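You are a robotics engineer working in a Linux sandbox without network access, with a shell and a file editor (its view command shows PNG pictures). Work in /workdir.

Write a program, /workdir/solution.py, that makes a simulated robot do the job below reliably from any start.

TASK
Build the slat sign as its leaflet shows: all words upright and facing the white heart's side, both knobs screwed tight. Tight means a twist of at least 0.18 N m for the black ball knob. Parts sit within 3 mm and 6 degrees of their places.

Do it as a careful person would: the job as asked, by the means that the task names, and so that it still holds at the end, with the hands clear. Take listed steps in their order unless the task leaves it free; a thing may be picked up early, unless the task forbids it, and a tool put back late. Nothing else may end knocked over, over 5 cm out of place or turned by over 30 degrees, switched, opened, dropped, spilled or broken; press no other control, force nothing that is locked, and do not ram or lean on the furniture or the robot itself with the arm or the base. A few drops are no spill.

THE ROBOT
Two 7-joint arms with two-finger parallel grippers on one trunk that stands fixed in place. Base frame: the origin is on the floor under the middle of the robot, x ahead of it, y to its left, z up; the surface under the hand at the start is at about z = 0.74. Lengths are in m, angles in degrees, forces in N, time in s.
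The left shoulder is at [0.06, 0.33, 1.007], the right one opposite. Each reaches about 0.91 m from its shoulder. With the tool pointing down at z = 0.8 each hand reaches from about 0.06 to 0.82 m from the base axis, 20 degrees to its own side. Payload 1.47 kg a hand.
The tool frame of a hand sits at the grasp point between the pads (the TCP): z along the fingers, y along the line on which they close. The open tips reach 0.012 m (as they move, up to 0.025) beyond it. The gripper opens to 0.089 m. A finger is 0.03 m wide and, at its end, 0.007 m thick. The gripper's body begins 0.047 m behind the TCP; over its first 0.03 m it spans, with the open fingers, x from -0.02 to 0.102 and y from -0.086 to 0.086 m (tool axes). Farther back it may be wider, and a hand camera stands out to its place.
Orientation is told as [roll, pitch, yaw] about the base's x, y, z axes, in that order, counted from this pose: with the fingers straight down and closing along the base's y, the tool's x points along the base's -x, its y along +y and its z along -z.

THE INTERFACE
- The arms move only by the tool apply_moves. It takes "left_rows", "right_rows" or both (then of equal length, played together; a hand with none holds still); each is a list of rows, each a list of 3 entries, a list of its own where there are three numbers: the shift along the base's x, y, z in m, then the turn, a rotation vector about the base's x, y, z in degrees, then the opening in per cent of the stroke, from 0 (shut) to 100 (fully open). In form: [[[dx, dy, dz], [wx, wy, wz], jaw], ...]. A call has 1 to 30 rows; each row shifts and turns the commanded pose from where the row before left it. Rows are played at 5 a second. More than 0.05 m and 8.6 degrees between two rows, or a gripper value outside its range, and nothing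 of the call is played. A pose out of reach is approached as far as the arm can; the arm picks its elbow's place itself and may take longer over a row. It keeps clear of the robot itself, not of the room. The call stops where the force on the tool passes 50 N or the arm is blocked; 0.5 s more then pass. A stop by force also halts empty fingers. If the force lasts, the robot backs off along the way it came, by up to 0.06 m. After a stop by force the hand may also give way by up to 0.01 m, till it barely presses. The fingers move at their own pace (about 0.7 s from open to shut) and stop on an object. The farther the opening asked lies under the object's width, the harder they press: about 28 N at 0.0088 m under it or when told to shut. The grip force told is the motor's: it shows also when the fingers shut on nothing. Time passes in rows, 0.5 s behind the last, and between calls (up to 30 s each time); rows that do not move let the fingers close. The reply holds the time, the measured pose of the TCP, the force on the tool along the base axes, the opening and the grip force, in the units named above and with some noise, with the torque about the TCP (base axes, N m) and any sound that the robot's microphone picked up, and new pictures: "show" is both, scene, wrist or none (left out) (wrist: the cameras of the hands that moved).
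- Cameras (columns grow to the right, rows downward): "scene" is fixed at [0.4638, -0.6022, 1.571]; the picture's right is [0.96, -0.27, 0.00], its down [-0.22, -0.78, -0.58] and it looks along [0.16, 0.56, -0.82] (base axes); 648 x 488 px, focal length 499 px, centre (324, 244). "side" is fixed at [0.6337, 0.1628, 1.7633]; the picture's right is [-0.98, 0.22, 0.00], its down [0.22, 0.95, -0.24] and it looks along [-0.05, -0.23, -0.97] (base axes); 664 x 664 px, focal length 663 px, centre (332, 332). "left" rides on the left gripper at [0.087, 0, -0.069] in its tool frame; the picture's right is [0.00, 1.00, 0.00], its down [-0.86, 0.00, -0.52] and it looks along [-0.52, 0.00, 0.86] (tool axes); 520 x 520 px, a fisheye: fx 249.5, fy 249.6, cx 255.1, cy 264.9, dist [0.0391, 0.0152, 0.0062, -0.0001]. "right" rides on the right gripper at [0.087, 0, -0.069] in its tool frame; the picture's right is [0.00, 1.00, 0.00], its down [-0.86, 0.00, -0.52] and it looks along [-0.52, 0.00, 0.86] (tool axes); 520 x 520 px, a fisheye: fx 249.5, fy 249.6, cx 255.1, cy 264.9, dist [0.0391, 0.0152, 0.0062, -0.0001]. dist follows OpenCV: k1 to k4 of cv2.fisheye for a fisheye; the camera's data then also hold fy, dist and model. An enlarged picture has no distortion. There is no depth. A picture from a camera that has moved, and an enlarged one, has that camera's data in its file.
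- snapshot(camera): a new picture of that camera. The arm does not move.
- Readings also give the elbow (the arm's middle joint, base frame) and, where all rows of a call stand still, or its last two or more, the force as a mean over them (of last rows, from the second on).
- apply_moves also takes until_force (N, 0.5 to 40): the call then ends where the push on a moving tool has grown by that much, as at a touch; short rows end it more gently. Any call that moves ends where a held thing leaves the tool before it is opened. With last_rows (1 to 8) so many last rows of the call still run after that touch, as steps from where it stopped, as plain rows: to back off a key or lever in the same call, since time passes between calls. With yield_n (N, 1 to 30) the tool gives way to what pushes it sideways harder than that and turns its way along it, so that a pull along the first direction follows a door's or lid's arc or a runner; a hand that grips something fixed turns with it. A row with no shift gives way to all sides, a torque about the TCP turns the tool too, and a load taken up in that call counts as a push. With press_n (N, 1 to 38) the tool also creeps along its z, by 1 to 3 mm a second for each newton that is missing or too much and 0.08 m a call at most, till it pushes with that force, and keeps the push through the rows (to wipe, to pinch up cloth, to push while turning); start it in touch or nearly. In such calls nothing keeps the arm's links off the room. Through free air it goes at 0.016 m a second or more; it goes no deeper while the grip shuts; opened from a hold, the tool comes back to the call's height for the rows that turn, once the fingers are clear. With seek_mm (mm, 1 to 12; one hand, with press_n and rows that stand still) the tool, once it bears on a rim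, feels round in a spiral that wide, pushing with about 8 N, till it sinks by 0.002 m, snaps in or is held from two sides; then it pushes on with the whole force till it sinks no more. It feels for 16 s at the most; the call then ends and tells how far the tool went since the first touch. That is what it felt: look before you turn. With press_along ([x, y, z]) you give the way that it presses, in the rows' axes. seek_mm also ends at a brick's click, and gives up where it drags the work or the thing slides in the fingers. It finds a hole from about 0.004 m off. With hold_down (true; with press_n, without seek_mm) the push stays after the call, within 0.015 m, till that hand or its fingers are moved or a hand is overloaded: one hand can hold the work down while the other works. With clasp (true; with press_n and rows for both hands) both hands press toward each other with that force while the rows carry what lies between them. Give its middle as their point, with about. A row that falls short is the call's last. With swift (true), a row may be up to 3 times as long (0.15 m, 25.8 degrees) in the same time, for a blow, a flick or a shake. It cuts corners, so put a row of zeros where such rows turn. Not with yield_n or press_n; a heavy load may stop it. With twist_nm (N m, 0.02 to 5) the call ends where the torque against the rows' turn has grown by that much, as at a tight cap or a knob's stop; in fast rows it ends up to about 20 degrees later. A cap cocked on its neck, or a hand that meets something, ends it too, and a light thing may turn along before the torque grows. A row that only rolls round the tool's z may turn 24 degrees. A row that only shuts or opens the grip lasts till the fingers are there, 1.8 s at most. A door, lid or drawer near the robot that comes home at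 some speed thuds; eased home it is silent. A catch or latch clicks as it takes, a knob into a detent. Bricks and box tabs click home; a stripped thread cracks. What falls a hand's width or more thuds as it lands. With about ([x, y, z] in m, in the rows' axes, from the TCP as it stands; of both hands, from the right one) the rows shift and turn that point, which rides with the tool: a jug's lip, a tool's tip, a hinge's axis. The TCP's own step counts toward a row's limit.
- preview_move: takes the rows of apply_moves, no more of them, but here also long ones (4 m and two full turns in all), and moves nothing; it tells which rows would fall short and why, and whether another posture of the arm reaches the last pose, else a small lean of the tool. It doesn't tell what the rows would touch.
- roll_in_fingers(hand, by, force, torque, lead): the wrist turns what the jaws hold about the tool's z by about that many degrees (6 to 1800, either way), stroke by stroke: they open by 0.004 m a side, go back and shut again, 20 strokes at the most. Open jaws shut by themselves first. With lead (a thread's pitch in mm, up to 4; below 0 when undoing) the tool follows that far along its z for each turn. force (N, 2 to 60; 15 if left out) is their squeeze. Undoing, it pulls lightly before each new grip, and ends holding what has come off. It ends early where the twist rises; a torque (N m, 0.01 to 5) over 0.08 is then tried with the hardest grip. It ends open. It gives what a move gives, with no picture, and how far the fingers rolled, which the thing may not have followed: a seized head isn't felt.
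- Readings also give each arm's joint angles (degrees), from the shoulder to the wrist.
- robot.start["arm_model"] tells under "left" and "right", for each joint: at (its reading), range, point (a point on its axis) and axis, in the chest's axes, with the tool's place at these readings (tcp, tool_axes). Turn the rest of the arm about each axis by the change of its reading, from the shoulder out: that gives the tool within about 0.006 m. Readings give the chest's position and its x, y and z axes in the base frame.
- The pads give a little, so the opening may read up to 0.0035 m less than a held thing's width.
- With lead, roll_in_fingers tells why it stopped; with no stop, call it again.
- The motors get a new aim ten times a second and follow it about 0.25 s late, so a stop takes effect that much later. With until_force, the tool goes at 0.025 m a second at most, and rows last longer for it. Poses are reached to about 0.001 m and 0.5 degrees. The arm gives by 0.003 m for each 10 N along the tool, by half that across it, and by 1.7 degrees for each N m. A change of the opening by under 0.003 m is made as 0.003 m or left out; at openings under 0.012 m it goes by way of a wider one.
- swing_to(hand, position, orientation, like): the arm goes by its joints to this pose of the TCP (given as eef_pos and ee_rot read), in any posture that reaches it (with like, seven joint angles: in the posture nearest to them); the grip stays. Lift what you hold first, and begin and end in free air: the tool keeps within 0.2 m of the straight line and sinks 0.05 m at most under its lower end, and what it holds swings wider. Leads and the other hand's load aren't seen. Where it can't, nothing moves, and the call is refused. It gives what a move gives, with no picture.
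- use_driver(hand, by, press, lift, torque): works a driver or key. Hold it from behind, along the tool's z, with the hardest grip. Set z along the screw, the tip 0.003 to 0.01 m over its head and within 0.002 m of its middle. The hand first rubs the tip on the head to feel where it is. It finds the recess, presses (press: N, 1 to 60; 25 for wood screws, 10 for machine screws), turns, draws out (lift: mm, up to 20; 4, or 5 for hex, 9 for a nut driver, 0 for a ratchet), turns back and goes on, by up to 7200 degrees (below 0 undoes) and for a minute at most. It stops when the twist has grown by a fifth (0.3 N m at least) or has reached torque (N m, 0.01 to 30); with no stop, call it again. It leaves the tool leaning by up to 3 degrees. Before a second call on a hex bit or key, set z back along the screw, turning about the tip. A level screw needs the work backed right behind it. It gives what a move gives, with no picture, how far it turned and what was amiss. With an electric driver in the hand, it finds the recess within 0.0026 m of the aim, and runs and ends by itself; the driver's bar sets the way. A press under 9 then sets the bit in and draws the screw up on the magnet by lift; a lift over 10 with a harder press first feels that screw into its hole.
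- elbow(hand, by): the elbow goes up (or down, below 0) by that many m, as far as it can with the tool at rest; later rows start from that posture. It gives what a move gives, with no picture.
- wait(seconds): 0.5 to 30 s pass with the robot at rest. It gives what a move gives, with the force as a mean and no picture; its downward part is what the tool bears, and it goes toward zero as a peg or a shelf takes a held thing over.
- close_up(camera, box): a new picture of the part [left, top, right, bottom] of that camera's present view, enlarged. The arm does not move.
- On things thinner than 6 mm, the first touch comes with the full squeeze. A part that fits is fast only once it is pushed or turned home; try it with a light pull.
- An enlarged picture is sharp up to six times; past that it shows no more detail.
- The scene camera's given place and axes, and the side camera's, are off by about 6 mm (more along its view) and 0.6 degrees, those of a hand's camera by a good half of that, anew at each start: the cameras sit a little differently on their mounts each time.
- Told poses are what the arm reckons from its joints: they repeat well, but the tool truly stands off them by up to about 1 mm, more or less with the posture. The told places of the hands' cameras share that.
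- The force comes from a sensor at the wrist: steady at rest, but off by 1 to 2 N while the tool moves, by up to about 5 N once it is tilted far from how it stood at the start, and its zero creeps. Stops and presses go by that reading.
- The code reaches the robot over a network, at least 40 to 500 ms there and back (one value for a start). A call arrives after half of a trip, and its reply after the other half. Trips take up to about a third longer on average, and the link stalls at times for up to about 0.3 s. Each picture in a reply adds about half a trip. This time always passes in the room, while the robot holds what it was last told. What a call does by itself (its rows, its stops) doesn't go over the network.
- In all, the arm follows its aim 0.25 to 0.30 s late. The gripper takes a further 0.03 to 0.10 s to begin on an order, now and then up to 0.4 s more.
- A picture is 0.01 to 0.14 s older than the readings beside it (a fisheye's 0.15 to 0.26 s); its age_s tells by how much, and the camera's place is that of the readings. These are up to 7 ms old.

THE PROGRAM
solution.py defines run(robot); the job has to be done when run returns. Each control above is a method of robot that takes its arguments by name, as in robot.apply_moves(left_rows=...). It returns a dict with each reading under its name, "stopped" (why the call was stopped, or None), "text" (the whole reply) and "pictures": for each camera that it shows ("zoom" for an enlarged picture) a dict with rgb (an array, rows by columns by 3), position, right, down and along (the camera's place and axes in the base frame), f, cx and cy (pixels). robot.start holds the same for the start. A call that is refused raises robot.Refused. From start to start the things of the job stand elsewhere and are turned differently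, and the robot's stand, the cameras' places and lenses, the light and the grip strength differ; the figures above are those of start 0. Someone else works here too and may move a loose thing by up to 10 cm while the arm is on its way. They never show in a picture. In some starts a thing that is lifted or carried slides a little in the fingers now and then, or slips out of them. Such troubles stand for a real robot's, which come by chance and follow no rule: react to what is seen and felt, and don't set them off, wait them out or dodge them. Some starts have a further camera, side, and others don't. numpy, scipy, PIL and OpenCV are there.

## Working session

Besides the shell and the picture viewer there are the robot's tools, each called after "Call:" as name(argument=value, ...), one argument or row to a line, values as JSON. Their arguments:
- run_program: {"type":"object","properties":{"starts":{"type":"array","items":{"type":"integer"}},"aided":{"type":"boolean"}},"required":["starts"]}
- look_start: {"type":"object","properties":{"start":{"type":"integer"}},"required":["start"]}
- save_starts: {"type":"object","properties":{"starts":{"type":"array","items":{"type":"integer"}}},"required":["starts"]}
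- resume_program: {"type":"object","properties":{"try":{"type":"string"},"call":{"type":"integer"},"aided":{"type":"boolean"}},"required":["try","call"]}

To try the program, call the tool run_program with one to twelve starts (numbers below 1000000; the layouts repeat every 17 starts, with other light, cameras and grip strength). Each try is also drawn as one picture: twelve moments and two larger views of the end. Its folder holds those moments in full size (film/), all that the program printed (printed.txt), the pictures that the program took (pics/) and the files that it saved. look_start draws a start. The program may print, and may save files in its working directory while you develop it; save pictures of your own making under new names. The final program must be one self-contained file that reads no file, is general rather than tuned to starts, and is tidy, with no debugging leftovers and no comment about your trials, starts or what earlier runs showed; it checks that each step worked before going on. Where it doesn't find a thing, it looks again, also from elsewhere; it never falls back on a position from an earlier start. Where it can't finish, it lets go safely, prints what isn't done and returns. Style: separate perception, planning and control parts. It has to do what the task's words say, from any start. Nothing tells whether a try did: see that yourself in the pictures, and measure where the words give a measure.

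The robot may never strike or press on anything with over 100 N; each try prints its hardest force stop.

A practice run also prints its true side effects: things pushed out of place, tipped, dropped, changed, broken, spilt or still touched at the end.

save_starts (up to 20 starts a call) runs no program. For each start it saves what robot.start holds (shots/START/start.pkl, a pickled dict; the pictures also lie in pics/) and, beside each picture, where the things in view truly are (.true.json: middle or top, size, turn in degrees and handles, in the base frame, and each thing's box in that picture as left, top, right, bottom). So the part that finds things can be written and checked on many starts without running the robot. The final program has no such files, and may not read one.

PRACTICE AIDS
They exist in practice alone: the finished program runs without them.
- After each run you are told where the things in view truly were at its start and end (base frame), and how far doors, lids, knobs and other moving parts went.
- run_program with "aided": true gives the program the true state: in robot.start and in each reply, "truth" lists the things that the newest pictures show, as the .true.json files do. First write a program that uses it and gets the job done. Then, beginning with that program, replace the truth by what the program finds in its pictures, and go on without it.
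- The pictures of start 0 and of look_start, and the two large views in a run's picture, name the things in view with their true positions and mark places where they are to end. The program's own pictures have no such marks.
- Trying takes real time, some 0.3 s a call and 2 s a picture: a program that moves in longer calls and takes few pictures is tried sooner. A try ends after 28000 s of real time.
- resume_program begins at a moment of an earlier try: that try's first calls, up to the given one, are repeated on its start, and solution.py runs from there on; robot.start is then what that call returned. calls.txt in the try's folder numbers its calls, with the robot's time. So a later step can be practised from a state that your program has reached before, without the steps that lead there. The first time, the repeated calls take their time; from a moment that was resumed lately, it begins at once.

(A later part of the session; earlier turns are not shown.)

```bash
cd /workdir && cat src/l_job.py src/f_scene.py; cat trace.py
```

```text
# ======================================================================================
# Control: building the sign
# ======================================================================================

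TIGHT = 0.25  # N m, safely over the twist that makes a knob tight
CAUGHT = {POST: 0.005, SLAT: 0.006, RAIL: 0.005, KNOB: 0.0022}  # a part that sinks so far has found its way in
# Where a part is tried around its aim: shifts along and across the sign, and of its ends against each other.
TAPS = 0.0007 * np.array([(0, 0, 0), (0, 1, 0), (0, -1, 0), (1, 0, 0), (-1, 0, 0), (0, 0, 1), (0, 0, -1),
                          (1, 1, 1), (-1, -1, 1), (1, -1, -1), (-1, 1, -1)])


class Builder(Hands):
    def measure_sign(self, tool):
        """Measures the sign with the loaded hand, from both sides of a pose."""
        load, views = self.load, []
        top = self.planner.way_up(load.hand, tool, load)[-1]
        for side in (-1, 1):
            aside = shifted(top, (tool[:3, 1] * side * 0.08 + tool[:3, 0] * 0.03) * (1, 1, 0))
            aside = self.planner.within_reach(load.hand, aside)
            if aside is not None:
                self.go(load.hand, aside)
                views.append(self.rig.close_up(load.hand, self.scene.sign_corners(), 0.008))
                views[-1].cover(apply(views[-1].tool @ load.pose, load.part.shape.surface))
        self.scene.refit_sign(views)

    def take_aim(self, seat):
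        """Brings the load over its seat. Gives its entry pose."""
        load, scene = self.load, self.scene
        self.measure_sign(entry_pose(load.part, seat, scene) @ inverse(load.pose))
        self.go(load.hand, shifted(entry_pose(load.part, seat, scene), EZ * 0.02) @ inverse(load.pose))
        self.measure_load()
        return entry_pose(load.part, seat, scene)

    def tap_in(self, entry, spread):
        """Lowers the load lightly at and around its entry pose, until it sinks in."""
        load, rig = self.load, self.rig
        shape, axes = load.part.shape, self.scene.foot.pose[:3, :3]
        for along, across, skew in TAPS * spread:
            if skew and shape is KNOB and not along:
                continue
            aim = turned(shifted(entry, axes @ (along, across, 0)), EZ * np.degrees(2 * skew / shape.size[0]), entry[:3, 3])
            tool = aim @ inverse(load.pose)
            rig.home_in(load.hand, shifted(tool, EZ * 0.004))
            short = rig.feel(load.hand, shifted(tool, -EZ * (CAUGHT[shape] + 0.003)), force=3, step=0.001)
            print("   tap", mm([along, across, skew]), "sunk", mm(CAUGHT[shape] + 0.003 - short))  #DEV
            self.check_grip()
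            if short < 0.003:
                return True
            rig.move(load.hand, shifted(rig.aim[load.hand], EZ * 0.004))
        return False

    def lower_home(self, seat):
        load, rig = self.load, self.rig
        tool = rig.aim[load.hand]
        depth = (tool @ load.pose)[2, 3] - (self.scene.foot.pose @ seat)[2, 3] + 0.004
        goal = shifted(tool, -EZ * self.planner.deepest(load, tool, depth))
        for force in (6, 12):
            if rig.feel(load.hand, goal, force, step=0.003) < 0.006:
                break

    def screw_tight(self):
        """Turns the held knob down its stud."""
        load, rig = self.load, self.rig
        start = rig.tool(load.hand)
        self.load = None
        for _ in range(6):
            reply = rig.call("roll_in_fingers", hand=load.hand, by=720, force=20, torque=TIGHT, lead=1.0)
            rig.aim[load.hand], rig.opening[load.hand] = rig.tool(load.hand), rig.width(load.hand)
            if reply["stopped"]:
                break
            now = rig.tool(load.hand)
            rig.move(load.hand, pose(np.r_[start[:2, 3], now[2, 3]], axes_zx(start[:3, 2], now[:3, 0])))
        rig.move(load.hand, over(rig.aim[load.hand]), step=0.01)
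        self.rise(load.hand)

    def check_seated(self, part, seat):
        scene = self.scene
        part.seat, part.pose = seat, scene.foot.pose @ seat
        front = heading(-scene.foot.pose[:3, 1])
        views = self.look_at(scene.sign_corners(), (front + 180, front))
        scene.refit_sign(views)
        fit = scene.refit(part, views, {KNOB: SHIFT, SLAT: (2,)}.get(part.shape, ANY_MOVE), 0.005)
        gap, angle = pose_gap(fit.pose, scene.foot.pose @ seat)
        print("   seated", part.name, mm(gap), round(angle, 1), part.shape is SLAT and round(word_match(part.colour, fit.pose, views, scene.solids(part)), 2))  #DEV
        if fit.quality < FOUND or gap > 0.004 or angle > 8:
            part.seat = None
            raise Setback(f"the {part.name} doesn't sit in its place")

    def fit_in(self, seat):
        part = self.load.part
        if not any(self.tap_in(self.take_aim(seat), spread) for spread in (1, 2)):
            raise Setback(f"the {part.name} doesn't go in")
        if part.shape is KNOB:
            self.screw_tight()
        else:
            self.lower_home(seat)
            self.let_go()
        self.check_seated(part, seat)

    def build_in(self, part):
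        """Takes a part to its seat, setting it down on the way as often as that needs."""
        for _ in range(5):
            self.inspect(part)
            transfer = next(filter(None, (self.planner.next_transfer(part, part.pose, spare) for spare in range(3))), None)
            if transfer is None:
                raise Setback(f"no hand can take the {part.name} to its place")
            self.pick(part, transfer.hand, transfer.grasp)
            if transfer.seat is not None:
                self.fit_in(transfer.seat)
                return
            self.set_down(transfer.place)
        raise Setback(f"the {part.name} doesn't stay upright")

    def place_foot(self, foot):
        """Moves the foot if the hands can't work well where it lies."""
        self.inspect(foot)
        transfer = self.planner.better_site() if self.planner.site_strain(foot.pose) else None
        if transfer:
            self.pick(foot, transfer.hand, transfer.grasp)
            self.set_down(transfer.place)
            self.inspect(foot)

    def persist(self, step, part):
        for _ in range(4):
            try:
                print("==", part.name, "t", self.rig.readings["time"], "real", round(time.time() - TR["t0"]))  #DEV
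                return step(part)
            except Setback as setback:
                print(f"{setback}; looking again")
                self.free_hands()
                self.survey()
        raise Setback(f"the {part.name} isn't in place")

    def build(self):
        scene = self.scene
        self.survey()
        self.persist(self.place_foot, scene.foot)
        for part in scene.posts + scene.slats + [scene.rail] + scene.knobs:
            self.persist(self.build_in, part)
        for hand in HANDS:
            self.park(hand)


def run(robot):
    sys.stdout = open("out.txt", "w", buffering=1)  #DEV
    builder = Builder(robot)
    try:
        builder.build()
        print("The sign is built.")
    except Setback as setback:
        print(f"Not done: {setback}")
# ======================================================================================
# Perception: what is known of the table
# ======================================================================================

FOUND = 0.5  # the least quality of a fit that is believed


class Scene:
    def __init__(self):
        self.board = self.leaflet = None
        self.foot = Part("foot", FOOT, "brown")
        self.posts = [Part(f"{which} post", POST, "white") for which in ("first", "second")]
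        self.slats = [Part(f"{colour} slat", SLAT, colour) for colour in WORDS]
        self.rail = Part("rail", RAIL, "brown")
        self.knobs = [Part(f"{which} knob", KNOB, "black") for which in ("first", "second")]
        self.parts = [self.foot, *self.posts, self.rail, *self.slats, *self.knobs]  # the larger ones first

    @property
    def built(self):
        return [part for part in self.parts if part.seat is not None]

    def solids(self, *without):
        """The board, the leaflet and the parts, each as poses with boxes."""
        fixed = [(self.leaflet, EASEL)] + [(self.board, box) for box in BOARD.boxes]
        return fixed + [solid for part in self.parts if part.pose is not None and part not in without
                        for solid in part.solids]

    def find_parts(self, views):
        """Finds the foot, with what is built on it, and all loose parts anew."""
        votes = Votes(views, self.board)
        taken = [(self.leaflet, EASEL + [[-0.008], [0.008]]), (self.board, BOARD.boxes[0] - EZ * 0.003)]
        for part in [self.foot] + self.built + [part for part in self.parts[1:] if part.seat is None]:
            if part.seat is not None:
                part.pose = None if self.foot.pose is None else self.foot.pose @ part.seat
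            else:
                fit = find_part(part, votes, views, taken)
                part.pose = levelled(part.shape, fit.pose, 0.004) if fit.quality > FOUND else None
                trace_fit("found", part, fit)  #DEV
            if part.pose is not None:
                taken += part.solids
                if part is self.foot:
                    part.pose, _ = orient_foot(part, nearest_views(views, part.middle, 8), ())

    def refit(self, part, views, moves, reach, extra=()):
        fit = fit_edges(part.shape, part.colour, part.pose, views, moves, reach, self.solids(part) + list(extra))
        trace_fit("refit", part, fit)  #DEV
        return fit

    def move_sign(self, change):
        for part in [self.foot] + self.built:
            part.pose = change @ part.pose

    def refit_sign(self, views):
        """Measures the foot, and how the posts and the rail sit on it."""
        fit = self.refit(self.foot, views, LEVEL_MOVE, 0.008)
        if fit.quality < FOUND:
            raise Setback("the foot isn't where it was")
        self.move_sign(fit.pose @ inverse(self.foot.pose))
        for part in self.built:
            if part.shape in (POST, RAIL):
                fit = self.refit(part, views, ANY_MOVE, 0.004)
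                if fit.quality > FOUND and pose_gap(fit.pose, self.foot.pose @ part.seat)[0] < 0.006:
                    part.pose = fit.pose

    def sign_corners(self):
        return np.concatenate([apply(part.pose, part.shape.corners) for part in [self.foot] + self.built])


import sys,pickle,time
np.set_printoptions(suppress=True,linewidth=200,legacy='1.25')
TR={'n':0,'truth':None,'t0':time.time()}
def mm(v): return np.round(np.asarray(v)*1000,1)
def pp(P): return f"{mm(P[:3,3])}{rotvec(P).round(1)}"
def trace_call(rig,name,a,r):
    TR['n']+=1; TR['truth']=r.get('truth')
    if name in('snapshot','close_up','preview_move'): return
    hs=[a['hand']] if 'hand' in a else [h for h in HANDS if h+'_rows' in a]
    opt={k:v for k,v in a.items() if k not in('hand','left_rows','right_rows','position','orientation','like')}
    extra=' '.join(l for l in r['text'].split('\n') if not l.startswith(('left','right','chest','time','truth','stopped')))[:300]
    for h in hs:
        print(f"   #{TR['n']} t{r['time']:.0f} {name[:5]} {h[0]} {opt or ''} {mm(r[h+'_eef_pos'])} {r[h+'_ee_rot']} F{r[h+'_wrist_force']} M{r[h+'_moment'][2]} w{r[h+'_grip_width']*1000:.1f} {('STOP '+str(r['stopped'])) if r['stopped'] else ''} {extra}")
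def trace_view(rig,hand,view,picture):
    p={k:v for k,v in picture.items() if k!='rgb'}; c=rig.calibration[hand]
    p.update(jpg=cv2.imencode('.png',view.rgb)[1],cam=hand,cal=(c.mount,c.shift,c.offset,c.gains),opening=view.opening,arm=view.arm_points,n=TR['n'],truth=TR['truth'])
    view.n=TR['n']
    with open('views.pkl','ab') as f: pickle.dump(p,f)
def trace_fit(what,part,fit):
    if fit.pose is None: print(' ',what,part.name,'NONE'); return
    c=apply(fit.pose,(part.shape.corners.min(0)+part.shape.corners.max(0))/2)
    key=part.name if part.shape is SLAT else part.shape.kind
    T=[t for t in TR['truth'] or [] if key in t['name']]; e=''
    if T:
        t=min(T,key=lambda t:np.linalg.norm(t['centre']-c)); e=f"| err {mm(c-t['centre'])} yaw {t['yaw']} tilt {t['tilt']}"
    ch='' if part.pose is None else 'ch %.1fmm %.1fdeg'%tuple(np.multiply(pose_gap(part.pose,fit.pose),(1000,1)))
    print(f"  {what} #{TR['n']} {part.name} {mm(c)} y{heading(fit.pose[:3,0]):.1f} T{angle_between(fit.pose[:3,2],EZ):.1f} {ch} o{fit.outline:.2f} d{fit.detail:.2f} f{fit.fill:.2f} {e}")
    if TR['n']:
        with open('fits.pkl','ab') as f: pickle.dump((TR['n'],what,part.name,part.pose,fit.pose),f)
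```

```bash
cd /workdir && cat src/c_camera.py src/d_fit.py
```

```text
# ======================================================================================
# Perception: cameras and their calibration
# ======================================================================================

NOMINAL_TABLE_Z = 0.74
AREA = np.array([[0.12, -0.72], [0.9, 0.62]])  # the patch of the table that is searched
CAMERA_MOUNT = pose((0.0868, 0, -0.0692), [[0, -0.85583, -0.51726], [1, 0, 0], [0, -0.51726, 0.85583]])
BOARD_RGB = np.array([108.0, 126.0, 155.0])  # pictures are balanced so that the board has this colour


@dataclass
class Calibration:
    mount: np.ndarray = field(default_factory=CAMERA_MOUNT.copy)  # the camera's told pose on the tool
    shift: np.ndarray = field(default_factory=lambda: np.zeros(3))  # of its told places from the tool's
    offset: np.ndarray = field(default_factory=pose)  # of its true pose from the told one
    gains: np.ndarray = field(default_factory=lambda: np.ones(3))  # that balance its colours


def ramp(x, zero, one):
    return np.clip((x - zero) / (one - zero), 0, 1)


class View:
    """A picture from a hand's camera, with that camera's pose and lens."""

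    def __init__(self, picture, opening, calibration, arm_points=()):
        self.rgb = np.ascontiguousarray(picture["rgb"], dtype=np.uint8)
        axes = np.stack([picture["right"], picture["down"], picture["along"]], axis=1)
        self.told = pose(picture["position"], Rotation.from_matrix(axes).as_matrix())
        self.opening, self.arm_points = opening, arm_points
        self.focal = np.array([picture["f"], picture.get("fy", picture["f"])], float)
        self.centre = np.array([picture["cx"], picture["cy"]], float) - 0.5
        self.bend = np.array(picture["dist"], float) if picture.get("model") == "fisheye" else None
        self.calibrate(calibration)

    def calibrate(self, calibration):
        told = shifted(self.told, -calibration.shift)
        self.pose, self.tool = told @ calibration.offset, told @ inverse(calibration.mount)
        self.gains = calibration.gains
        self._colours = None
        self.clear = np.ones(self.rgb.shape[:2], np.uint8)  # 0 where the scene doesn't show
        if self.bend is not None:
            rows, columns = np.indices(self.clear.shape)
            self.clear[np.hypot(columns - self.centre[0], rows - self.centre[1]) > 1.14 * self.focal[0]] = 0
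        hand = [apply(self.tool, box_surface(low - 0.0005, high + 0.0005, 0.01))
                for low, high in finger_boxes(self.opening) + [PALM]]
        ball = ARM_RADIUS * unit(box_surface(-np.ones(3), np.ones(3), 0.7))
        for points in hand + [point + ball for point in self.arm_points]:
            self.cover(points)

    def cover(self, points):
        """Marks what the hull of these points hides."""
        local = apply(inverse(self.pose), points)
        pixels = np.clip(self.pixels_of(local[local[:, 2] > 0.01]), -30000, 30000)
        if len(pixels):
            cv2.fillConvexPoly(self.clear, cv2.convexHull(pixels.astype(np.int32)), 0)

    def colour(self, name):
        """A map, 0 to 255, of how well each pixel fits a colour."""
        if self._colours is None:
            smooth = cv2.GaussianBlur(self.rgb.astype(np.float32), (0, 0), 1.0 if self.bend is None else 0.5)
            red, green, blue = cv2.split(smooth * self.gains.astype(np.float32) + 4)
            u, v = np.log(red / green), np.log(blue / green)
            glare = ramp(smooth.min(axis=2), 240, 250)
            maps = {"brown": ramp(u, 0.15, 0.23) * ramp(v, 0.05, -0.05) * ramp(green, 165, 140),
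                    "green": ramp(u, -0.01, -0.07) * ramp(v, -0.02, -0.09) * (1 - glare),
                    "white": np.maximum(glare, ramp(np.hypot(u - 0.01, v), 0.13, 0.07) * ramp(green, 60, 85)),
                    "black": ramp(blue, 90, 72) * ramp(abs(v - u - 0.1), 0.3, 0.19) * ramp(np.maximum(u, v), -0.1, -0.04),
                    "blue": ramp(v - u, 0.16, 0.26) * ramp(blue, 60, 85)}
            self._colours = {key: (share * 255).astype(np.uint8) for key, share in maps.items()}
        return self._colours[name]

    @property
    def position(self):
        return self.pose[:3, 3]

    def _bent(self, angle):
        return angle * np.polyval(np.r_[self.bend[::-1], 1.0], angle ** 2)

    def pixels_of(self, local):
        """Pixels of points that are given in the camera's own axes."""
        if self.bend is None:
            return local[..., :2] / np.maximum(local[..., 2:], 1e-4) * self.focal + self.centre
        radius = np.linalg.norm(local[..., :2], axis=-1, keepdims=True) + 1e-9
        return local[..., :2] / radius * self._bent(np.arctan2(radius, local[..., 2:])) * self.focal + self.centre

    def project(self, points):
        return self.pixels_of((points - self.position) @ self.pose[:3, :3])

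    def rays(self, pixels):
        """Unit directions of pixels, in the camera's own axes."""
        flat = (pixels - self.centre) / self.focal
        if self.bend is None:
            return unit(np.concatenate([flat, np.ones_like(flat[..., :1])], axis=-1))
        radius = np.linalg.norm(flat, axis=-1, keepdims=True) + 1e-9
        table = np.linspace(0, 1.5, 1500)
        angle = np.interp(radius, self._bent(table), table)
        return np.concatenate([flat / radius * np.sin(angle), np.cos(angle)], axis=-1)

    def sample(self, image, points):
        """Values of an image of this view's size where the points show."""
        return read_pixels(image, self.project(points))

    def sees(self, points):
        return self.sample(self.clear, points) > 0


def read_pixels(image, pixels):
    """Bilinear values at an array of pixels; 0 outside the image."""
    flat = np.clip(pixels.reshape(-1, 2), -9, 9999).astype(np.float32)
    count = len(flat)
    flat = np.concatenate([flat, np.zeros((512 - count % 512, 2), np.float32)]).reshape(-1, 512, 2)
    values = cv2.remap(image, flat, None, cv2.INTER_LINEAR)
    return values.reshape((-1,) + image.shape[2:])[:count].reshape(pixels.shape[:-1] + image.shape[2:])


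def level_grid(z, step):
    """Points of a level plane; the first index runs along x, the second along y."""
    x, y = np.meshgrid(*(np.arange(low, high, step) for low, high in AREA.T), indexing="ij")
    return np.stack([x, y, np.full_like(x, z)], axis=-1)


def matched_rays(views, board_z):
    """Follows spots on the board from view to view. Gives view numbers (n, 2) and rays (n, 2, 3)."""
    step = 0.0012
    grid = level_grid(board_z, step)
    prints, masks = [], []
    for view in views:
        pixels = view.project(grid)
        steep = np.linalg.norm((grid - view.position)[..., :2], axis=-1) < 1.3 * (view.position[2] - board_z)
        blue = (read_pixels(view.colour("blue") * view.clear, pixels) > 100) & steep
        mask = ndimage.binary_erosion(ndimage.binary_closing(blue, iterations=2), iterations=3).astype(np.float32)
        grey = np.log(read_pixels(view.rgb.astype(np.float32).mean(axis=2), pixels) + 4) * mask
        fine, coarse = (cv2.GaussianBlur(grey, (0, 0), s) / (cv2.GaussianBlur(mask, (0, 0), s) + 1e-6) for s in (1, 4))
        prints.append((128 + 127 * np.tanh(20 * (fine - coarse)) * mask).astype(np.uint8))
        masks.append((cv2.blur(mask, (21, 21)) > 0.9).astype(np.uint8))
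    numbers, rays = [], []
    for i, j in itertools.combinations(range(len(views)), 2):
        spots = cv2.goodFeaturesToTrack(prints[i], 80, 0.01, 12, mask=masks[i] & masks[j], blockSize=9)
        if spots is None:
            continue
        found, good, _ = cv2.calcOpticalFlowPyrLK(prints[i], prints[j], spots, None, winSize=(25, 25), maxLevel=2)
        cells = np.concatenate([spots, found], axis=1)[good[:, 0] > 0]
        places = grid[0, 0] + step * (cells[..., 1:] * EX + cells[..., :1] * EY)
        numbers += [(i, j)] * len(places)
        rays.append(np.stack([apply(inverse(views[k].pose), places[:, n]) for n, k in enumerate((i, j))], axis=1))
    if len(numbers) < 50:
        raise Setback("the project board isn't in sight")
    return np.array(numbers), np.concatenate(rays)


def find_fingers(views):
    """Where the point between the open fingers is in the camera's axes, from close-ups of them."""
    rows = []
    for side in (-1, 1):
        inner, outer = (side * (views[0].opening / 2 + depth) for depth in (0.0003, 0.0073))
        rows += [edge_spots([-0.0145, inner, -0.022], [-0.0145, inner, 0.008], -EX, -side * EY),
                 edge_spots([-0.011, inner, 0.0115], [0.011, inner, 0.0115], EZ, -side * EY),
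                 edge_spots([0.015, outer, -0.006], [0.015, outer, 0.009], EX, side * EY)]
    fingers = Shape("fingers", [centred_box((0.005, views[0].opening - 0.02, 0.005))], np.concatenate(rows))
    for view in views:
        view.clear[:] = 1
    found = fit_edges(fingers, "black", views[0].tool, views, SHIFT, reach=0.008).pose
    return apply(inverse(views[0].pose), found[:3, 3])


def told_mount(views, tools):
    """The camera's told pose on the tool, and by how much its told places stand off the tool's."""
    slopes = np.concatenate([np.c_[tool[:3, :3], EX, EY] for tool in tools])
    gaps = np.concatenate([view.told[:3, 3] - tool[:3, 3] for view, tool in zip(views, tools)])
    answer = np.linalg.lstsq(slopes, gaps, rcond=None)[0]
    turn = Rotation.from_matrix([tool[:3, :3].T @ view.told[:3, :3] for view, tool in zip(views, tools)]).mean()
    return pose(answer[:3], turn.as_matrix()), np.r_[answer[3:], 0]


def calibrate(views, tools, finger_views):
    """Calibrates a hand's camera from its views of the board and of its own fingers.

    Gives the calibration and the board's height.
    """
    pixels = np.concatenate([view.rgb[view.clear > 0][::7] for view in views]).astype(float)
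    gains = BOARD_RGB / np.median(pixels[(pixels[:, 2] > 1.18 * pixels[:, 0]) & (pixels[:, 2] > 100)], axis=0)
    mount, shift = told_mount(views, tools)
    fingers = find_fingers(finger_views)

    def offset(p):
        """The unknowns: three turns in 0.1 degrees, then two shifts of the fingers and the board's height in mm."""
        turn = rot(p[:3] / 10)
        return pose(apply(inverse(mount), (p[3] / 1000, p[4] / 1000, 0)) - turn @ fingers, turn)

    def gaps_on_board(p, numbers, rays):
        poses = (np.array([view.told for view in views]) @ offset(p))[numbers]
        origins, lines = poses[..., :3, 3], np.einsum("nkij,nkj->nki", poses[..., :3, :3], rays)
        hits = origins + lines * ((p[5] / 1000 - origins[..., 2]) / lines[..., 2])[..., None]
        return np.r_[(hits[:, 0, :2] - hits[:, 1, :2]).ravel() * 1000, p[:5] * 0.2]

    unknowns = np.r_[np.zeros(5), 1000 * (NOMINAL_TABLE_Z + BOARD_THICKNESS)]
    for view in views:
        view.calibrate(Calibration(mount, shift, offset(unknowns), gains))
    matches = matched_rays(views, unknowns[5] / 1000)
    for spread in (2.0, 0.4):
        unknowns = least_squares(gaps_on_board, unknowns, args=matches, loss="cauchy", f_scale=spread).x
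    print("calibration", np.round(unknowns, 1), len(matches[0]), np.median(np.abs(gaps_on_board(unknowns, *matches))).round(2))  #DEV
    calibration = Calibration(mount, shift, offset(unknowns), gains)
    for view in views:
        view.calibrate(calibration)
    return calibration, unknowns[5] / 1000


# ======================================================================================
# Perception: fitting a shape's edges to pictures
# ======================================================================================

ANY_MOVE = (0, 1, 2, 3, 4, 5)  # shifts along x, y, z, then turns about them
LEVEL_MOVE = (0, 1, 2, 5)
SLIDE = (0, 1, 5)
SHIFT = (0, 1, 2)


@dataclass
class Fit:
    pose: np.ndarray
    outline: float = 0.0  # the share of the shape's outline that the pictures bear out
    detail: float = 0.0  # how closely they bear out all of its sharp edges, 0 to 1
    evidence: float = 0.0  # how many more spots on those edges are seen than missed
    fill: float = 0.0  # the share of it that shows its colour

    @property
    def quality(self):
        return self.outline * min(self.fill / 0.8, 1.0)


def hidden(points, eye, solids):
    """Whether one of the solids, each a pose and a box, lies between the points and the eye."""
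    result = np.zeros(len(points), bool)
    for place, (low, high) in solids:
        back = inverse(place)
        start = apply(back, points)
        way = apply(back, eye) - start + 1e-12
        a, b = (low - start) / way, (high - start) / way
        enter, leave = np.minimum(a, b).max(axis=1), np.maximum(a, b).min(axis=1)
        result |= (enter < leave) & (leave > 0) & (enter < 1)
    return result


def round_outline(shape, place, view, solids):
    points = apply(place, shape.surface)
    sight = axes_zx(place[:3, 3] - view.position, view.pose[:3, 0])
    x, y, depth = ((points - view.position) @ sight).T
    sectors = np.degrees(np.arctan2(y, x)) // 7.5
    order = np.lexsort((-np.hypot(x, y) / depth, sectors))
    points = points[order[np.unique(sectors[order], return_index=True)[1]]]
    across = unit(np.cross(np.roll(points, -1, axis=0) - np.roll(points, 1, axis=0), points - view.position))
    keep = view.sees(points) & ~hidden(points, view.position, solids)
    return points[keep], np.cross(sight[:, 2], across)[keep], across[keep], keep[keep], ~keep[keep]


def visible_edges(shape, place, view, solids):
    """Edge spots that a view shows: places, directions along and across, which are outline, which soft."""
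    if shape.edges is None:
        return round_outline(shape, place, view, solids)
    edges, r = shape.edges, place[:3, :3]
    points, a, b = apply(place, edges[:, :3]), edges[:, 3:6] @ r.T, edges[:, 6:9] @ r.T
    sight = unit(view.position - points)
    facing_a, facing_b = np.sum(a * sight, axis=1), np.sum(b * sight, axis=1)
    outline = facing_a * facing_b < 0
    keep = outline | ((np.minimum(facing_a, facing_b) > 0.08) & (edges[:, 10] > 0))
    edges, points, a, b, sight, outline = (x[keep] for x in (edges, points, a, b, sight, outline))
    along, out = unit(np.cross(a, b)), unit(a + b)
    across = unit(np.cross(along, sight))
    across *= np.where(np.sum(across * out, axis=1) < 0, -1, 1)[:, None]
    points = points + edges[:, 9:10] * np.where(outline[:, None], across, out)
    own = [(place, box) for box in shape.boxes]
    keep = view.sees(points) & ~hidden(points + out * (0.0004 + 0.5 * edges[:, 9:10]), view.position, own + list(solids))
    soft = (edges[:, 9] > 0) & ~outline
    return points[keep], along[keep], across[keep], (outline & (edges[:, 11] > 0))[keep], soft[keep]


def edge_offsets(view, colour, spots, reach):
    """Looks across each edge spot for the picture's edge. Gives its offset and its strength."""
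    points, along, across, outline, _ = spots
    pixel = np.linalg.norm(points - view.position, axis=1).mean() / view.focal[0]
    reach = max(reach, 2 * pixel)
    step = max(reach / 14, 0.6 * pixel)
    ticks = np.arange(-int(reach / step) - 4, int(reach / step) + 5) * step
    probes = (points[:, None, None] + across[:, None, None] * ticks[:, None, None]
              + along[:, None, None] * np.arange(-2, 3)[:, None] * max(pixel, 0.0003))
    pixels = view.project(probes)
    profile = np.sqrt(read_pixels(view.rgb, pixels).mean(axis=2) + 8) * 20
    strength = np.linalg.norm(ndimage.gaussian_filter1d(profile, 1.2, axis=1, order=1, mode="nearest"), axis=2)
    appeal = np.minimum(strength, 12 + 0.2 * strength) * np.exp(-0.7 * (ticks / reach) ** 2)
    inside = read_pixels(view.colour(colour), pixels).mean(axis=2) / 255
    fall = -ndimage.gaussian_filter1d(inside, 2.0, axis=1, order=1, mode="nearest") * 5
    appeal[outline] *= np.clip(fall[outline] + 0.25, 0.03, 1)
    appeal[:, 1:-1] *= (strength[:, 1:-1] >= strength[:, :-2]) & (strength[:, 1:-1] >= strength[:, 2:])
    appeal *= ndimage.minimum_filter1d(read_pixels(view.clear, pixels).min(axis=2), 7, axis=1)
    best = appeal[:, 3:-3].argmax(axis=1) + 3
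    rows = np.arange(len(points))
    before, peak, after = (strength[rows, best + k] for k in (-1, 0, 1))
    offset = ticks[best] + step * np.clip(0.5 * (after - before) / (2 * peak - before - after + 1e-6), -0.5, 0.5)
    return offset, peak * (appeal[rows, best] > 0), pixel


def colour_fill(shape, colour, place, views, solids):
    """The share of a shape that shows its colour in the views."""
    inset = 0.007 if shape is KNOB else 0.002
    points = apply(place, box_surface(shape.boxes[0][0] + inset, shape.boxes[0][1] - inset, shape.size.max() / 12))
    seen = [view.sees(points) & ~hidden(points, view.position, solids) for view in views]
    shown = np.concatenate([view.sample(view.colour(colour), points[mask]) for view, mask in zip(views, seen)])
    return shown.sum() / 255 / max(len(shown), 1)


def fit_edges(shape, colour, place, views, moves=ANY_MOVE, reach=0.006, solids=(), axes=np.eye(3), finest=0.0008):
    """Moves a shape until its edges lie on those in the views. The allowed moves are told in the given axes."""
    reaches = [reach] + list(np.geomspace(reach, finest, 2 + int(2 * np.log2(reach / finest)))) + [finest]
    for reach in reaches:
        middle = apply(place, shape.middle)
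        rows = []
        for view in views:
            spots = visible_edges(shape, place, view, solids)
            points, _, across, outline, soft = spots
            if len(points) >= 5:
                offset, strength, pixel = edge_offsets(view, colour, spots, reach)
                rows.append((np.c_[across @ axes, np.cross(points - middle, across) @ axes][:, moves], offset,
                             strength, np.full(len(points), max(reach / 3, 0.6 * pixel)), outline, soft))
        if not rows:
            return Fit(place)
        slopes, offsets, strengths, scales, outline, soft = map(np.concatenate, zip(*rows))
        trust = np.clip((strengths - 1.2) / 4, 0, 1) * np.where(soft, 0.2, 1)
        stiffness = np.diag(np.r_[[1.0] * 3, [shape.size.max() ** 2 / 16] * 3][list(moves)]) / reach ** 2
        change = np.zeros(len(moves))
        for widen in (3, 2, 1, 1, 1):
            weights = trust / (scales ** 2 + (offsets - slopes @ change) ** 2 / widen ** 2)
            change = np.linalg.solve((slopes.T * weights) @ slopes + stiffness, (slopes.T * weights) @ offsets)
        full = np.zeros(6)
        full[list(moves)] = change
        place = shifted(turned(place, axes @ np.degrees(full[3:]), middle), axes @ full[:3])
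    misses = np.where(trust > 0.15, np.abs(offsets - slopes @ change) / scales, np.inf)
    return Fit(place, np.sum(misses[outline] < 2) / (outline.sum() + 3), np.mean(1 / (1 + misses[~soft] ** 2)),
               np.sum(np.sign(1.5 - misses[~soft])), colour_fill(shape, colour, place, views, solids))
```

```bash
cd /workdir && cat src/e_find.py; cut -c1-220 src/e_orient.py; cat t23.py t24.py f.sh chk.py dev.py mont.py
```

```text
# ======================================================================================
# Perception: finding things on the table
# ======================================================================================

CELL = 0.003
PART_COLOURS = ("brown", "green", "white", "black")
RESTING = {FOOT: [(0, 0, 0)],
           POST: [(0, 0, 0), (0, 90, 0), (120 / 3 ** 0.5,) * 3, (0, 60, 0), (0, 45, 0), (0, 30, 0)],
           SLAT: [(0, 0, 0), (90, 0, 0), (0, 90, 0), (0, 20, 0), (0, 45, 0)],
           RAIL: [(0, 0, 0), (90, 0, 0), (0, 12, 0), (0, 35, 0)],
           KNOB: [(0, 0, 0)]}  # turns into the ways in which a part may stand, lie or lean


def nearest_views(views, point, count):
    seeing = [view for view in views if view.sees(point[None])[0]]
    return sorted(seeing, key=lambda view: np.linalg.norm(view.position - point))[:count]


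def colour_share(views, colour, points):
    """For each point, the share of the views that show the colour there."""
    votes, weights = 0.0, 0.5
    for view in views:
        pixels = view.project(points)
        seen = read_pixels(view.clear, pixels).astype(float)
        votes, weights = votes + seen * read_pixels(view.colour(colour), pixels) / 255, weights + seen
    return votes / weights


def find_board(views, height):
    grid = level_grid(height, CELL)
    labels, _ = ndimage.label(ndimage.binary_opening(colour_share(views, "blue", grid) > 0.5, iterations=2))
    sizes = np.bincount(labels.ravel())
    corners = cv2.boxPoints(cv2.minAreaRect(grid[(labels > 0) & (sizes[labels] > 1500)][:, :2].astype(np.float32)))
    across = min(corners[1] - corners[0], corners[2] - corners[1], key=np.linalg.norm)
    rough = pose(np.r_[corners.mean(axis=0), height], rot(EZ * heading(across)))
    board = fit_edges(BOARD, "blue", rough, views, SLIDE, reach=0.012, finest=0.002).pose
    pegs = np.mean(BOARD.boxes[1:], axis=1)
    return min(board, board @ HALF_TURN, key=lambda place: colour_share(views, "blue", apply(place, pegs)).mean())


def find_leaflet(views, table_z):
    """Finds the leaflet by its lower edge: white paper above, none on the table before it or to its sides."""
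    grid = level_grid(table_z, CELL)
    paper, ground = (colour_share(views, "white", grid + EZ * up).astype(np.float32) for up in (0.005, 0.0))
    along = np.linspace(-0.2, 0.2, 21)
    inside = np.c_[np.full(21, 0.003), along]
    outside = np.r_[inside - (0.012, 0), [(x, y) for x in (0.003, 0.01) for y in (-0.23, -0.22, 0.22, 0.23)]]
    seeds = np.argwhere(paper > 0.5)[::2]
    guesses = []
    for yaw in np.arange(-60, 60, 1.5):
        high, low = (read_pixels(image, (seeds[:, None] + spots @ rot(EZ * yaw)[:2, :2].T / CELL)[..., ::-1])
                     for image, spots in ((paper, inside), (ground, outside)))
        scores = high.mean(axis=1) - low.mean(axis=1)
        guesses.append((scores.max(), pose(grid[tuple(seeds[scores.argmax()])], rot(EZ * yaw) @ rot(EY * LEAFLET_LEAN))))
    rough = max(guesses, key=lambda guess: guess[0])[1]
    return fit_edges(LEAFLET, "white", rough, views, SLIDE, reach=0.015, finest=0.003).pose


class Votes:
    """For each cell of the space over the table, the share of the views that show each colour there."""

    def __init__(self, views, board):
        self.board, self.table_z = board, board[2, 3] - BOARD_THICKNESS
        ground = level_grid(self.table_z + CELL / 2, CELL)
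        rows, columns = np.array(ground.shape[:2]) // 8
        coarse = ground[:8 * rows:8, :8 * columns:8] + 3.5 * CELL * (EX + EY)
        self.origin = ground[0, 0]
        self.shares = np.zeros((len(PART_COLOURS), 8 * rows, 8 * columns, 72), np.uint8)
        layers = []
        for view in views:
            steep = view.rays(np.dstack(np.indices(view.clear.shape)[::-1])) @ view.pose[2, :3] < -0.5
            seen = view.clear * steep
            layers.append((view, seen, np.dstack([view.colour(name) * seen for name in PART_COLOURS])))
        for level in range(self.shares.shape[3]):
            votes = np.zeros((8 * rows, 8 * columns, len(PART_COLOURS)), np.uint16)
            count = np.zeros(votes.shape[:2], np.uint8)
            for view, seen, colours in layers:
                pixels = cv2.resize(view.project(coarse + EZ * CELL * level).astype(np.float32), None, fx=8, fy=8)
                votes += cv2.remap(colours, pixels, None, cv2.INTER_LINEAR)
                count += cv2.remap(seen, pixels, None, cv2.INTER_LINEAR)
            self.shares[..., level] = np.minimum(votes.transpose(2, 0, 1) / (count + np.float32(0.7)), 255)

    def unexplained(self, shares, solids):
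        """A colour's shares without the cells of known solids, and the spots at which it stands out."""
        cells = np.argwhere(shares > 60)
        points = self.origin + CELL * cells
        taken = box_distance(points, self.board, BENCH + [(-0.05, 0.08, 0), (0, -0.08, 1)]) > 0
        for place, box in solids:
            taken |= box_distance(points, place, box) < 0.003
        free = shares.copy()
        free[tuple(cells[taken].T)] = 0
        surround = np.mean([shares[tuple(np.clip(cells + step, 0, np.array(shares.shape) - 1).T)]
                            for step in itertools.product((-14, 0, 14), (-14, 0, 14), (0,))], axis=0)
        return free, points[free[tuple(cells.T)] > np.maximum(130, surround + 50)]

    def candidates(self, shape, colour, solids):
        """Scored poses at which the shape is filled with its colour and not flanked by it."""
        shares = self.shares[PART_COLOURS.index(colour)]
        free, seeds = self.unexplained(shares, solids)
        if not len(seeds):
            return []
        half, inset = shape.size / 2, 0.0065 if shape is KNOB else 0.003
        inside = box_surface(inset - half, half - inset, 0.016)
        around = box_surface(inset - half - 0.011, half - inset + 0.011, 0.02)
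        around = around[np.sum(np.abs(around) > half, axis=1) == 1]

        def score(middles, turns, order):
            filled, flanked = (ndimage.map_coordinates(
                volume, (middles[:, :, None] + turns @ spots.T - self.origin[:, None]).transpose(1, 0, 2) / CELL,
                order=order, mode="nearest") for volume, spots in ((free, inside), (shares, around)))
            sideways = 1.15 - np.abs(turns[:, 2]) @ (np.abs(around) > half).T
            lowest = middles[:, 2] - np.abs(turns[:, 2]) @ half - self.table_z
            return ((filled.mean(axis=1) - 0.9 * np.average(flanked, axis=1, weights=sideways)) / 255
                    - 30 * np.abs(lowest - np.clip(lowest, -0.002, 0.035)))

        random = np.random.default_rng(0)
        seeds = random.permutation(seeds)[:1200]
        tries = [rot(EZ * yaw) @ rot(rest) for rest in RESTING[shape]
                 for yaw in range(0, 1 if shape is KNOB else 360, 24)]
        scores = np.array([score(seeds, np.tile(turn, (len(seeds), 1, 1)), 0) for turn in tries])
        best = spread_out(seeds, scores.max(axis=0), 0.008, 80)
        middles, turns = seeds[best], np.array(tries)[scores.argmax(axis=0)[best]]
        scores = score(middles, turns, 1)
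        levers = np.sqrt(np.sum(half ** 2) - half ** 2)
        may_turn = {KNOB: (0, 0, 0), FOOT: (0, 0, 1)}.get(shape, (1, 1, 1))
        for size in np.geomspace(0.01, 0.001, 160):
            steps = random.normal(0, size, (2, len(middles), 3)) * (random.random((2, len(middles), 3)) < 0.35)
            moved = middles + np.einsum("nij,nj->ni", turns, steps[0])
            swung = turns @ Rotation.from_rotvec(steps[1] * may_turn / levers).as_matrix()
            new = score(moved, swung, 1)
            better = new > scores
            middles[better], turns[better], scores[better] = moved[better], swung[better], new[better]
        return [(scores[k], pose(middles[k] - turns[k] @ shape.middle, turns[k]))
                for k in spread_out(middles, scores, 0.02, 5) if scores[k] > max(0.15, 0.6 * scores.max())]


def find_part(part, votes, views, solids):
    """The best fit of a part among the places where its colour shows."""
    shape, found = part.shape, [(0.0, Fit(None))]
    length = np.eye(3)[shape.size.argmax()]
    votes.fits = []  #DEV
    for score, place in votes.candidates(shape, part.colour, solids):
        near = nearest_views(views, apply(place, shape.middle), 6)
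        tries = [place]
        if shape not in (FOOT, KNOB):
            up = place[2, :3] - length * (place[2, :3] @ length)
            tries += [spun(shape, place, length * np.degrees(np.arctan2(np.cross(side, up) @ length, side @ up)))
                      for side in np.eye(3)[length == 0]]
        for start in tries:
            moves = {FOOT: LEVEL_MOVE, KNOB: SHIFT}.get(shape, ANY_MOVE)
            fit = fit_edges(shape, part.colour, start, near, moves, 0.01, solids, finest=0.002)
            apart = np.all([box_distance(apply(fit.pose, shape.surface), *solid) > 0 for solid in solids], axis=0)
            votes.fits.append(fit); fit.score = score * apart.mean()  #DEV
            found.append((score * apart.mean() * fit.quality * fit.detail, fit))
    return max(found, key=lambda pair: pair[0])[1]


def spread_out(points, scores, distance, count):
    """The numbers of the best points, no two of them closer than the distance."""
    chosen, scores = [], scores.copy()
    while len(chosen) < count and np.isfinite(scores.max()):
        chosen.append(scores.argmax())
        scores[np.linalg.norm(points - points[chosen[-1]], axis=1) < distance] = -np.inf
    return chosen


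# ======================================================================================
# Perception: which way round a part is
# ======================================================================================

WORDS = {  # the ink on each slat, in cells of 2 x 3 mm; the leaflet shows the slats in this order from below
    "brown": """
        ....................##..........................................
        ....................#.....................#.....................
        ...................#................#....##.....................
        ..................##.....###..###...#...##...#..................
        .................##.##..##.#.##.##...##.#....#..................
        .................#..#..##...#..##....#.##....##.................
        ................##.##.##...##..#....#..#..##.##.................
        ...............##..##..#....#..#....#..##.#.##..................""",
    "green": """
        ................................................................
        ..##.##..###.##....###...##.##.#####.###.###.###.###..##.####...
        .##...#...##..##....##...#..##..#.##...#..##...#.##....#..##....
        ###.......##.###...#.##.....##....##.#....##.##..##....#..##....
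        ###..###..#####....#.###....##....##.#....##.#...##....#..##....
        .##..###..##.##...#...##....##....##...#..##.....##....#..##...#
        ..##.##...##..##..#...###...##....##..##..##......##..#...##..##
        ................................................................""",
    "white": """
        ..#............................................#........##......
        ..#............................................#....#...##......
        .##................................................##...##......
        .##..##...#..##..###.#..#..#.....#.#...#..##.#.#...##...###.##..
        .##...#..##..#...##....#..##.......#...#...#...#...#....##..##..
        .##..##..##......##....##..........#...#...#..##...#....##..##..
        .#...##..##...#..##....##.........##..##..#...##...#....#...##..
        .#...###..####...#......###........###.###.....##..###..#...##..""",
    "black": """
        ...##.###.....###....######.##.#####.#####.#########.####.###...
        ..##...##.....###....##.###..##.###...###...###...##..###..###..
        .###....#......###...#..###..#..###...###...###....#..###..###..
        ####.........##.###.....###.....###.#.###...######....###.###...
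        ####..####...#..###.....###.....###...###...######....###.##....
        .###...###..##.#.###....###.....###...###...###....#..###.###...
        .###...##...#....###....###.....###...###...###...##..###..###..
        ...##.###..###...####...####...####...####.###..####..####..###.""",
}
HEART = np.array([0, -0.021, FOOT_HEIGHT])


def spun(shape, place, vector):
    """The pose of a shape that is turned about its middle, in its own axes."""
    return turned(place, place[:3, :3] @ vector, apply(place, shape.middle))


def levelled(shape, place, tolerance):
    """The pose with the shape's most upright axis set plumb, if that moves no corner beyond the tolerance."""
    axis = place[:3, 2 if shape is KNOB else np.abs(place[2, :3]).argmax()]
    up = EZ * np.sign(axis[2])
    level = turned(place, unit(np.cross(axis, up)) * angle_between(axis, up), apply(place, shape.middle))
    return level if np.abs(apply(level - place, shape.corners)).max() < tolerance else place


def facing(view, point, normal):
    return unit(view.position - point) @ normal


def word_match(colour, place, views, solids):
    """How well the front of a slat at this pose shows its word, up to 1."""
    ink = np.array([[cell == "#" for cell in row] for row in WORDS[colour].split()], np.float32)
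    ink = cv2.resize(-ink if colour == "white" else ink, (128, 24))
    x, z = np.meshgrid(np.linspace(-0.0635, 0.0635, 128), np.linspace(0.0115, -0.0115, 24))
    points = apply(place, np.dstack([x, np.full_like(x, -SLAT.size[1] / 2), z])).reshape(-1, 3)
    best = 0.0
    for view in views:
        seen = view.sees(points) & ~hidden(points, view.position, solids)
        if facing(view, place[:3, 3], -place[:3, 1]) > 0.15 and seen.mean() > 0.4:
            shown = cv2.GaussianBlur(view.sample(view.rgb, points)[:, 2].reshape(24, 128).astype(float), (0, 0), 0.7)
            shown, wanted = shown.ravel()[seen], ink.ravel()[seen]
            best = max(best, np.cov(shown, wanted)[0, 1] / (np.hypot(shown.std(), 1.5) * wanted.std() + 1e-6))
    return best


def hole_evidence(place, views):
    """Above 0 where the views show a knob's dark hole at this pose, below 0 where they miss it."""
    spokes = np.array([rot(EZ * angle) @ EX for angle in range(0, 360, 20)])
    hole, base = (apply(place, spokes * radius - EZ * KNOB_WAIST) for radius in (0.0012, 0.006))
    darker = [np.median(view.sample(view.rgb, hole)) < 0.72 * np.median(view.sample(view.rgb, base))
              for view in views if facing(view, hole[0], -place[:3, 2]) > 0.4]
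    return 2 * np.mean(darker) - 1 if darker else 0.0


def orient_foot(part, views, solids):
    def heart_brightness(place):
        return np.median([view.sample(view.rgb, apply(place, [HEART]))[0, 2] for view in views])

    return max(part.pose, part.pose @ HALF_TURN, key=heart_brightness), True


def orient_post(part, views, solids):
    tries = [spun(POST, spun(POST, part.pose, EX * flip), EZ * spin) for flip in (0, 180) for spin in (0, 90, 180, 270)]
    fits = [fit_edges(POST, part.colour, place, views, reach=0.005, solids=solids) for place in tries if place[2, 2] > -0.5]
    print("post variants", np.sort([fit.evidence for fit in fits])[::-1][:3])  #DEV
    return max(fits, key=lambda fit: fit.evidence).pose, True


def orient_slat(part, views, solids):
    tries = [spun(SLAT, part.pose, turn) for turn in 180 * np.eye(4, 3)]
    matches = [word_match(part.colour, place, views, solids) for place in tries]
    print("word matches", np.round(matches, 2))  #DEV
    if max(matches) > 0.5:
        return tries[np.argmax(matches)], True
    return max(tries, key=lambda place: 0.1 * place[2, 2]
               - max(facing(view, place[:3, 3], -place[:3, 1]) for view in views)), False


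def orient_knob(part, views, solids):
    def merit(fit):
        alone = [fit_edges(KNOB, part.colour, fit.pose, [view], SHIFT, 0.001, solids).detail for view in views]
        return np.mean(alone) + 0.15 * hole_evidence(fit.pose, views)

    tries = [pose(part.middle, rot(EZ * yaw) @ rot(EY * tilt))
             for tilt in (0, 35, 90, 135, 180) for yaw in range(0, 360 if tilt % 180 else 1, 45)]
    fits = [fit_edges(KNOB, part.colour, place, views, reach=0.002, solids=solids) for place in tries]
    _b = sorted([(round(merit(f), 2), round(angle_between(f.pose[:3, 2], EZ)), tuple(f.pose[:3, 2])) for f in fits])[::-1]; print("knob variants", _b[0][:2], [b[:2] for b in _b if angle_between(b[2], _b[0][2]) > 20][:2])
    return max(fits, key=merit).pose, True


def examine(part, views, solids):
    """Fits a part to close views of it. Gives the fit, and whether it is sure which way round the part is."""
    moves = SHIFT if part.shape is KNOB else ANY_MOVE
    rough = max((fit_edges(part.shape, part.colour, part.pose, views, moves, reach, solids) for reach in (0.005, 0.02)),
                key=lambda fit: fit.quality)
    if rough.fill < 0.5:
        return rough, False
    orient = {FOOT: orient_foot, POST: orient_post, SLAT: orient_slat, KNOB: orient_knob}.get(part.shape)
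    place, sure = orient(replace(part, pose=rough.pose), views, solids) if orient else (rough.pose, True)
    level = levelled(part.shape, place, 0.002)
    return fit_edges(part.shape, part.colour, level, views, ANY_MOVE if level is place else LEVEL_MOVE, 0.0015, solids), sure


from dev import *
FO=pickle.load(open('found.pkl','rb'))
for k in map(int,sys.argv[1:]):
    S=Scene(); S.board,S.leaflet,PP=FO[k]
    for p,P in zip(S.parts,PP): p.pose=P
    Pl=Planner(S,ARMS); print('==',k,'strain',round(Pl.site_strain(S.foot.pose),3),end=' ')
    if Pl.site_strain(S.foot.pose):
        t0=time.time(); t=Pl.better_site(); print('move foot',t and (t.hand,np.round(pose_gap(t.place,S.foot.pose),3)),round(time.time()-t0),end=' ')
        if t: S.foot.pose=t.place
    for part in S.posts+S.slats+[S.rail]+S.knobs:
        for i in range(5):
            if part.shape is KNOB and part.pose[2,2]<0.999: part.pose=pose(part.middle,axes_zx(part.pose[:3,2],-EZ))
            t0=time.time(); t=next(filter(None,(Pl.next_transfer(part,part.pose,n) for n in range(3))),None); dt=time.time()-t0
            if t is None: print('\n  NONE',part.name,round(dt)); part.seat=seats_of(part,S)[0]; part.pose=S.foot.pose@part.seat; break
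            tl=lambda P:round(angle_between((P@t.grasp.tool)[:3,2],-EZ))
            if t.seat is not None:
                print(f"{part.name[:2]}{part.name[-4]}:{t.hand[0]},{t.grasp.cost:.1f},{dt:.0f}s",end=' '); part.seat=t.seat; part.pose=S.foot.pose@t.seat; break
            print('\n    ',part.name,t.hand,'leans',tl(part.pose),tl(t.place),'up',t.place[2,:3].round(1),'at',t.place[:2,3].round(2),'g',mm(t.grasp.tool[:3,3]),f'{dt:.0f}s',end=' '); part.pose=t.place
    print(flush=True)
from dev import *
FO=pickle.load(open('found.pkl','rb')); k=8
S=Scene(); S.board,S.leaflet,PP=FO[k]; S.foot.pose=PP[0]; part=S.knobs[1]
Pl=Planner(S,ARMS); P=next(Pl.free_places(part,UPS[KNOB][1][0])); print(P.round(4),S.board[2,3],PP[-1][2,3],FO[5][2][-1][2,3],FO[5][0][2,3])
for Q in (P,pose(PP[-1][:3,3],axes_zx(PP[-1][:3,2],-EZ))):
    pk=Pl.picks(part,Q,TURNING_GRASPS[KNOB]); print([(h[0],round(heading([-g.tool[2,2],g.tool[0,2]])),round(g.cost,1)) for c,h,g in pk if h=='right'])
g=[g for g in TURNING_GRASPS[KNOB] if round(heading([-g.tool[2,2],g.tool[0,2]]))==45]
print([mm(apply(P@x.tool,hand_points(0.028)[0])[:,2].min()-S.board[2,3]) for x in g])
#!/bin/bash
sed -E 's/(left|right) joints allow a turn[^]]*\]//g; s/the force on the tool changed by as much as was asked.*/TOUCH/; s/grooved //g; s/black ball //g'
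import re,sys,numpy as np
for l in sys.stdin:
    m=re.search(r'(\w+) #\d+ (.*?) \[.* y(\S+) T(\S+) .*o(\S+) d(\S+) f(\S+) \| err \[(.*)\] yaw (\S+) tilt (\S+)',l)
    if m:
        w,n,y,T,o,d,f,e,ty,tt=m.groups(); e=np.abs(np.array(e.split(),float)).max(); dy=abs((float(y)-float(ty)+180)%360-180)
        if e>(5 if w=='found' else 3) or float(o)<0.75 or float(f)<0.7 or (w=='exam' and (abs(float(T)-float(tt))>4 and 'rail' not in n or dy>3 and n[-4:] in('foot','post'))): print(l,end='')
    elif l.startswith(('==','Trace')) or 'NONE' in l or 'Error' in l: print(l,end='')
import glob,sys,time
for _f in sorted(glob.glob('/workdir/src/*.py'))+['/workdir/trace.py']: exec(compile(open(_f).read(),_f,'exec'))
from mont import *
_S=pickle.load(open('/workdir/shots/0/start.pkl','rb')); ARMS={h:Arm(_S['arm_model'][h],pose(_S['chest position'])) for h in HANDS}
def mkview(p,cal=None):
    arm=np.concatenate([ARMS[h].links(np.array(p['state'][h+'_joint angles'])) for h in HANDS])
    v=View(p,p['state'][p['cam']+'_grip_width'],Calibration() if cal is None else Calibration(*cal[p['cam']][:4]),arm); v.tag=p['tag']; return v
def draw(v,shape,place,solids=(),sc=1,im=None):
    im=cv2.resize((255*(v.rgb/255)**0.7).astype(np.uint8),None,fx=sc,fy=sc) if im is None else im; sp=visible_edges(shape,place,v,solids)
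    for u,o in zip(v.project(sp[0]),sp[3]): cv2.circle(im,tuple(np.round(((u+.5)*sc-.5)*8).astype(int)),8,(255,0,0) if o else (0,255,0),-1,cv2.LINE_AA,3)
    return im
def stream(fn):
    with open(fn,'rb') as f:
        while True:
            try: yield pickle.load(f)
            except EOFError: return
def loadviews(d,ns=None):
    V={}
    for p in stream(f'/workdir/runs/{d}/views.pkl'):
        if ns is not None and p['n'] not in ns: continue
        p['rgb']=cv2.imdecode(p.pop('jpg'),1); v=View(p,p['opening'],Calibration(*p['cal']),p['arm']); v.n=p['n']; v.truth=p['truth']; v.p=p; V[v.n]=v
    return V
def shape_of(n): return dict(foot=FOOT,post=POST,slat=SLAT,rail=RAIL,knob=KNOB)[n.split()[-1]]
import pickle,cv2,numpy as np,json,sys
def mont(ims,cols,size=None):
    if size: ims=[cv2.resize(i,size,interpolation=cv2.INTER_AREA) for i in ims]
    h=max(i.shape[0] for i in ims); w=max(i.shape[1] for i in ims)
    rows=(len(ims)+cols-1)//cols
    o=np.zeros((rows*h,cols*w,3),np.uint8)
    for k,i in enumerate(ims):
        if i.ndim==2: i=np.dstack([i]*3)
        o[k//cols*h:k//cols*h+i.shape[0],k%cols*w:k%cols*w+i.shape[1]]=i
    return o
def save(n,im): cv2.imwrite(n,im[...,::-1] if im.ndim==3 else im)
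def lab(im,t):
    im=np.ascontiguousarray(im).copy(); cv2.putText(im,str(t),(4,18),0,0.6,(255,0,0),2); return im
def truth0(i):
    import glob
    T={}
    for f in glob.glob(f'/workdir/shots/{i}/pics/000_*.true.json'):
        for t in json.load(open(f))['things']:
            T[(t['name'],tuple(t['centre']))]=t
    return T
def rd(f): return cv2.imread(f)[...,::-1]
```

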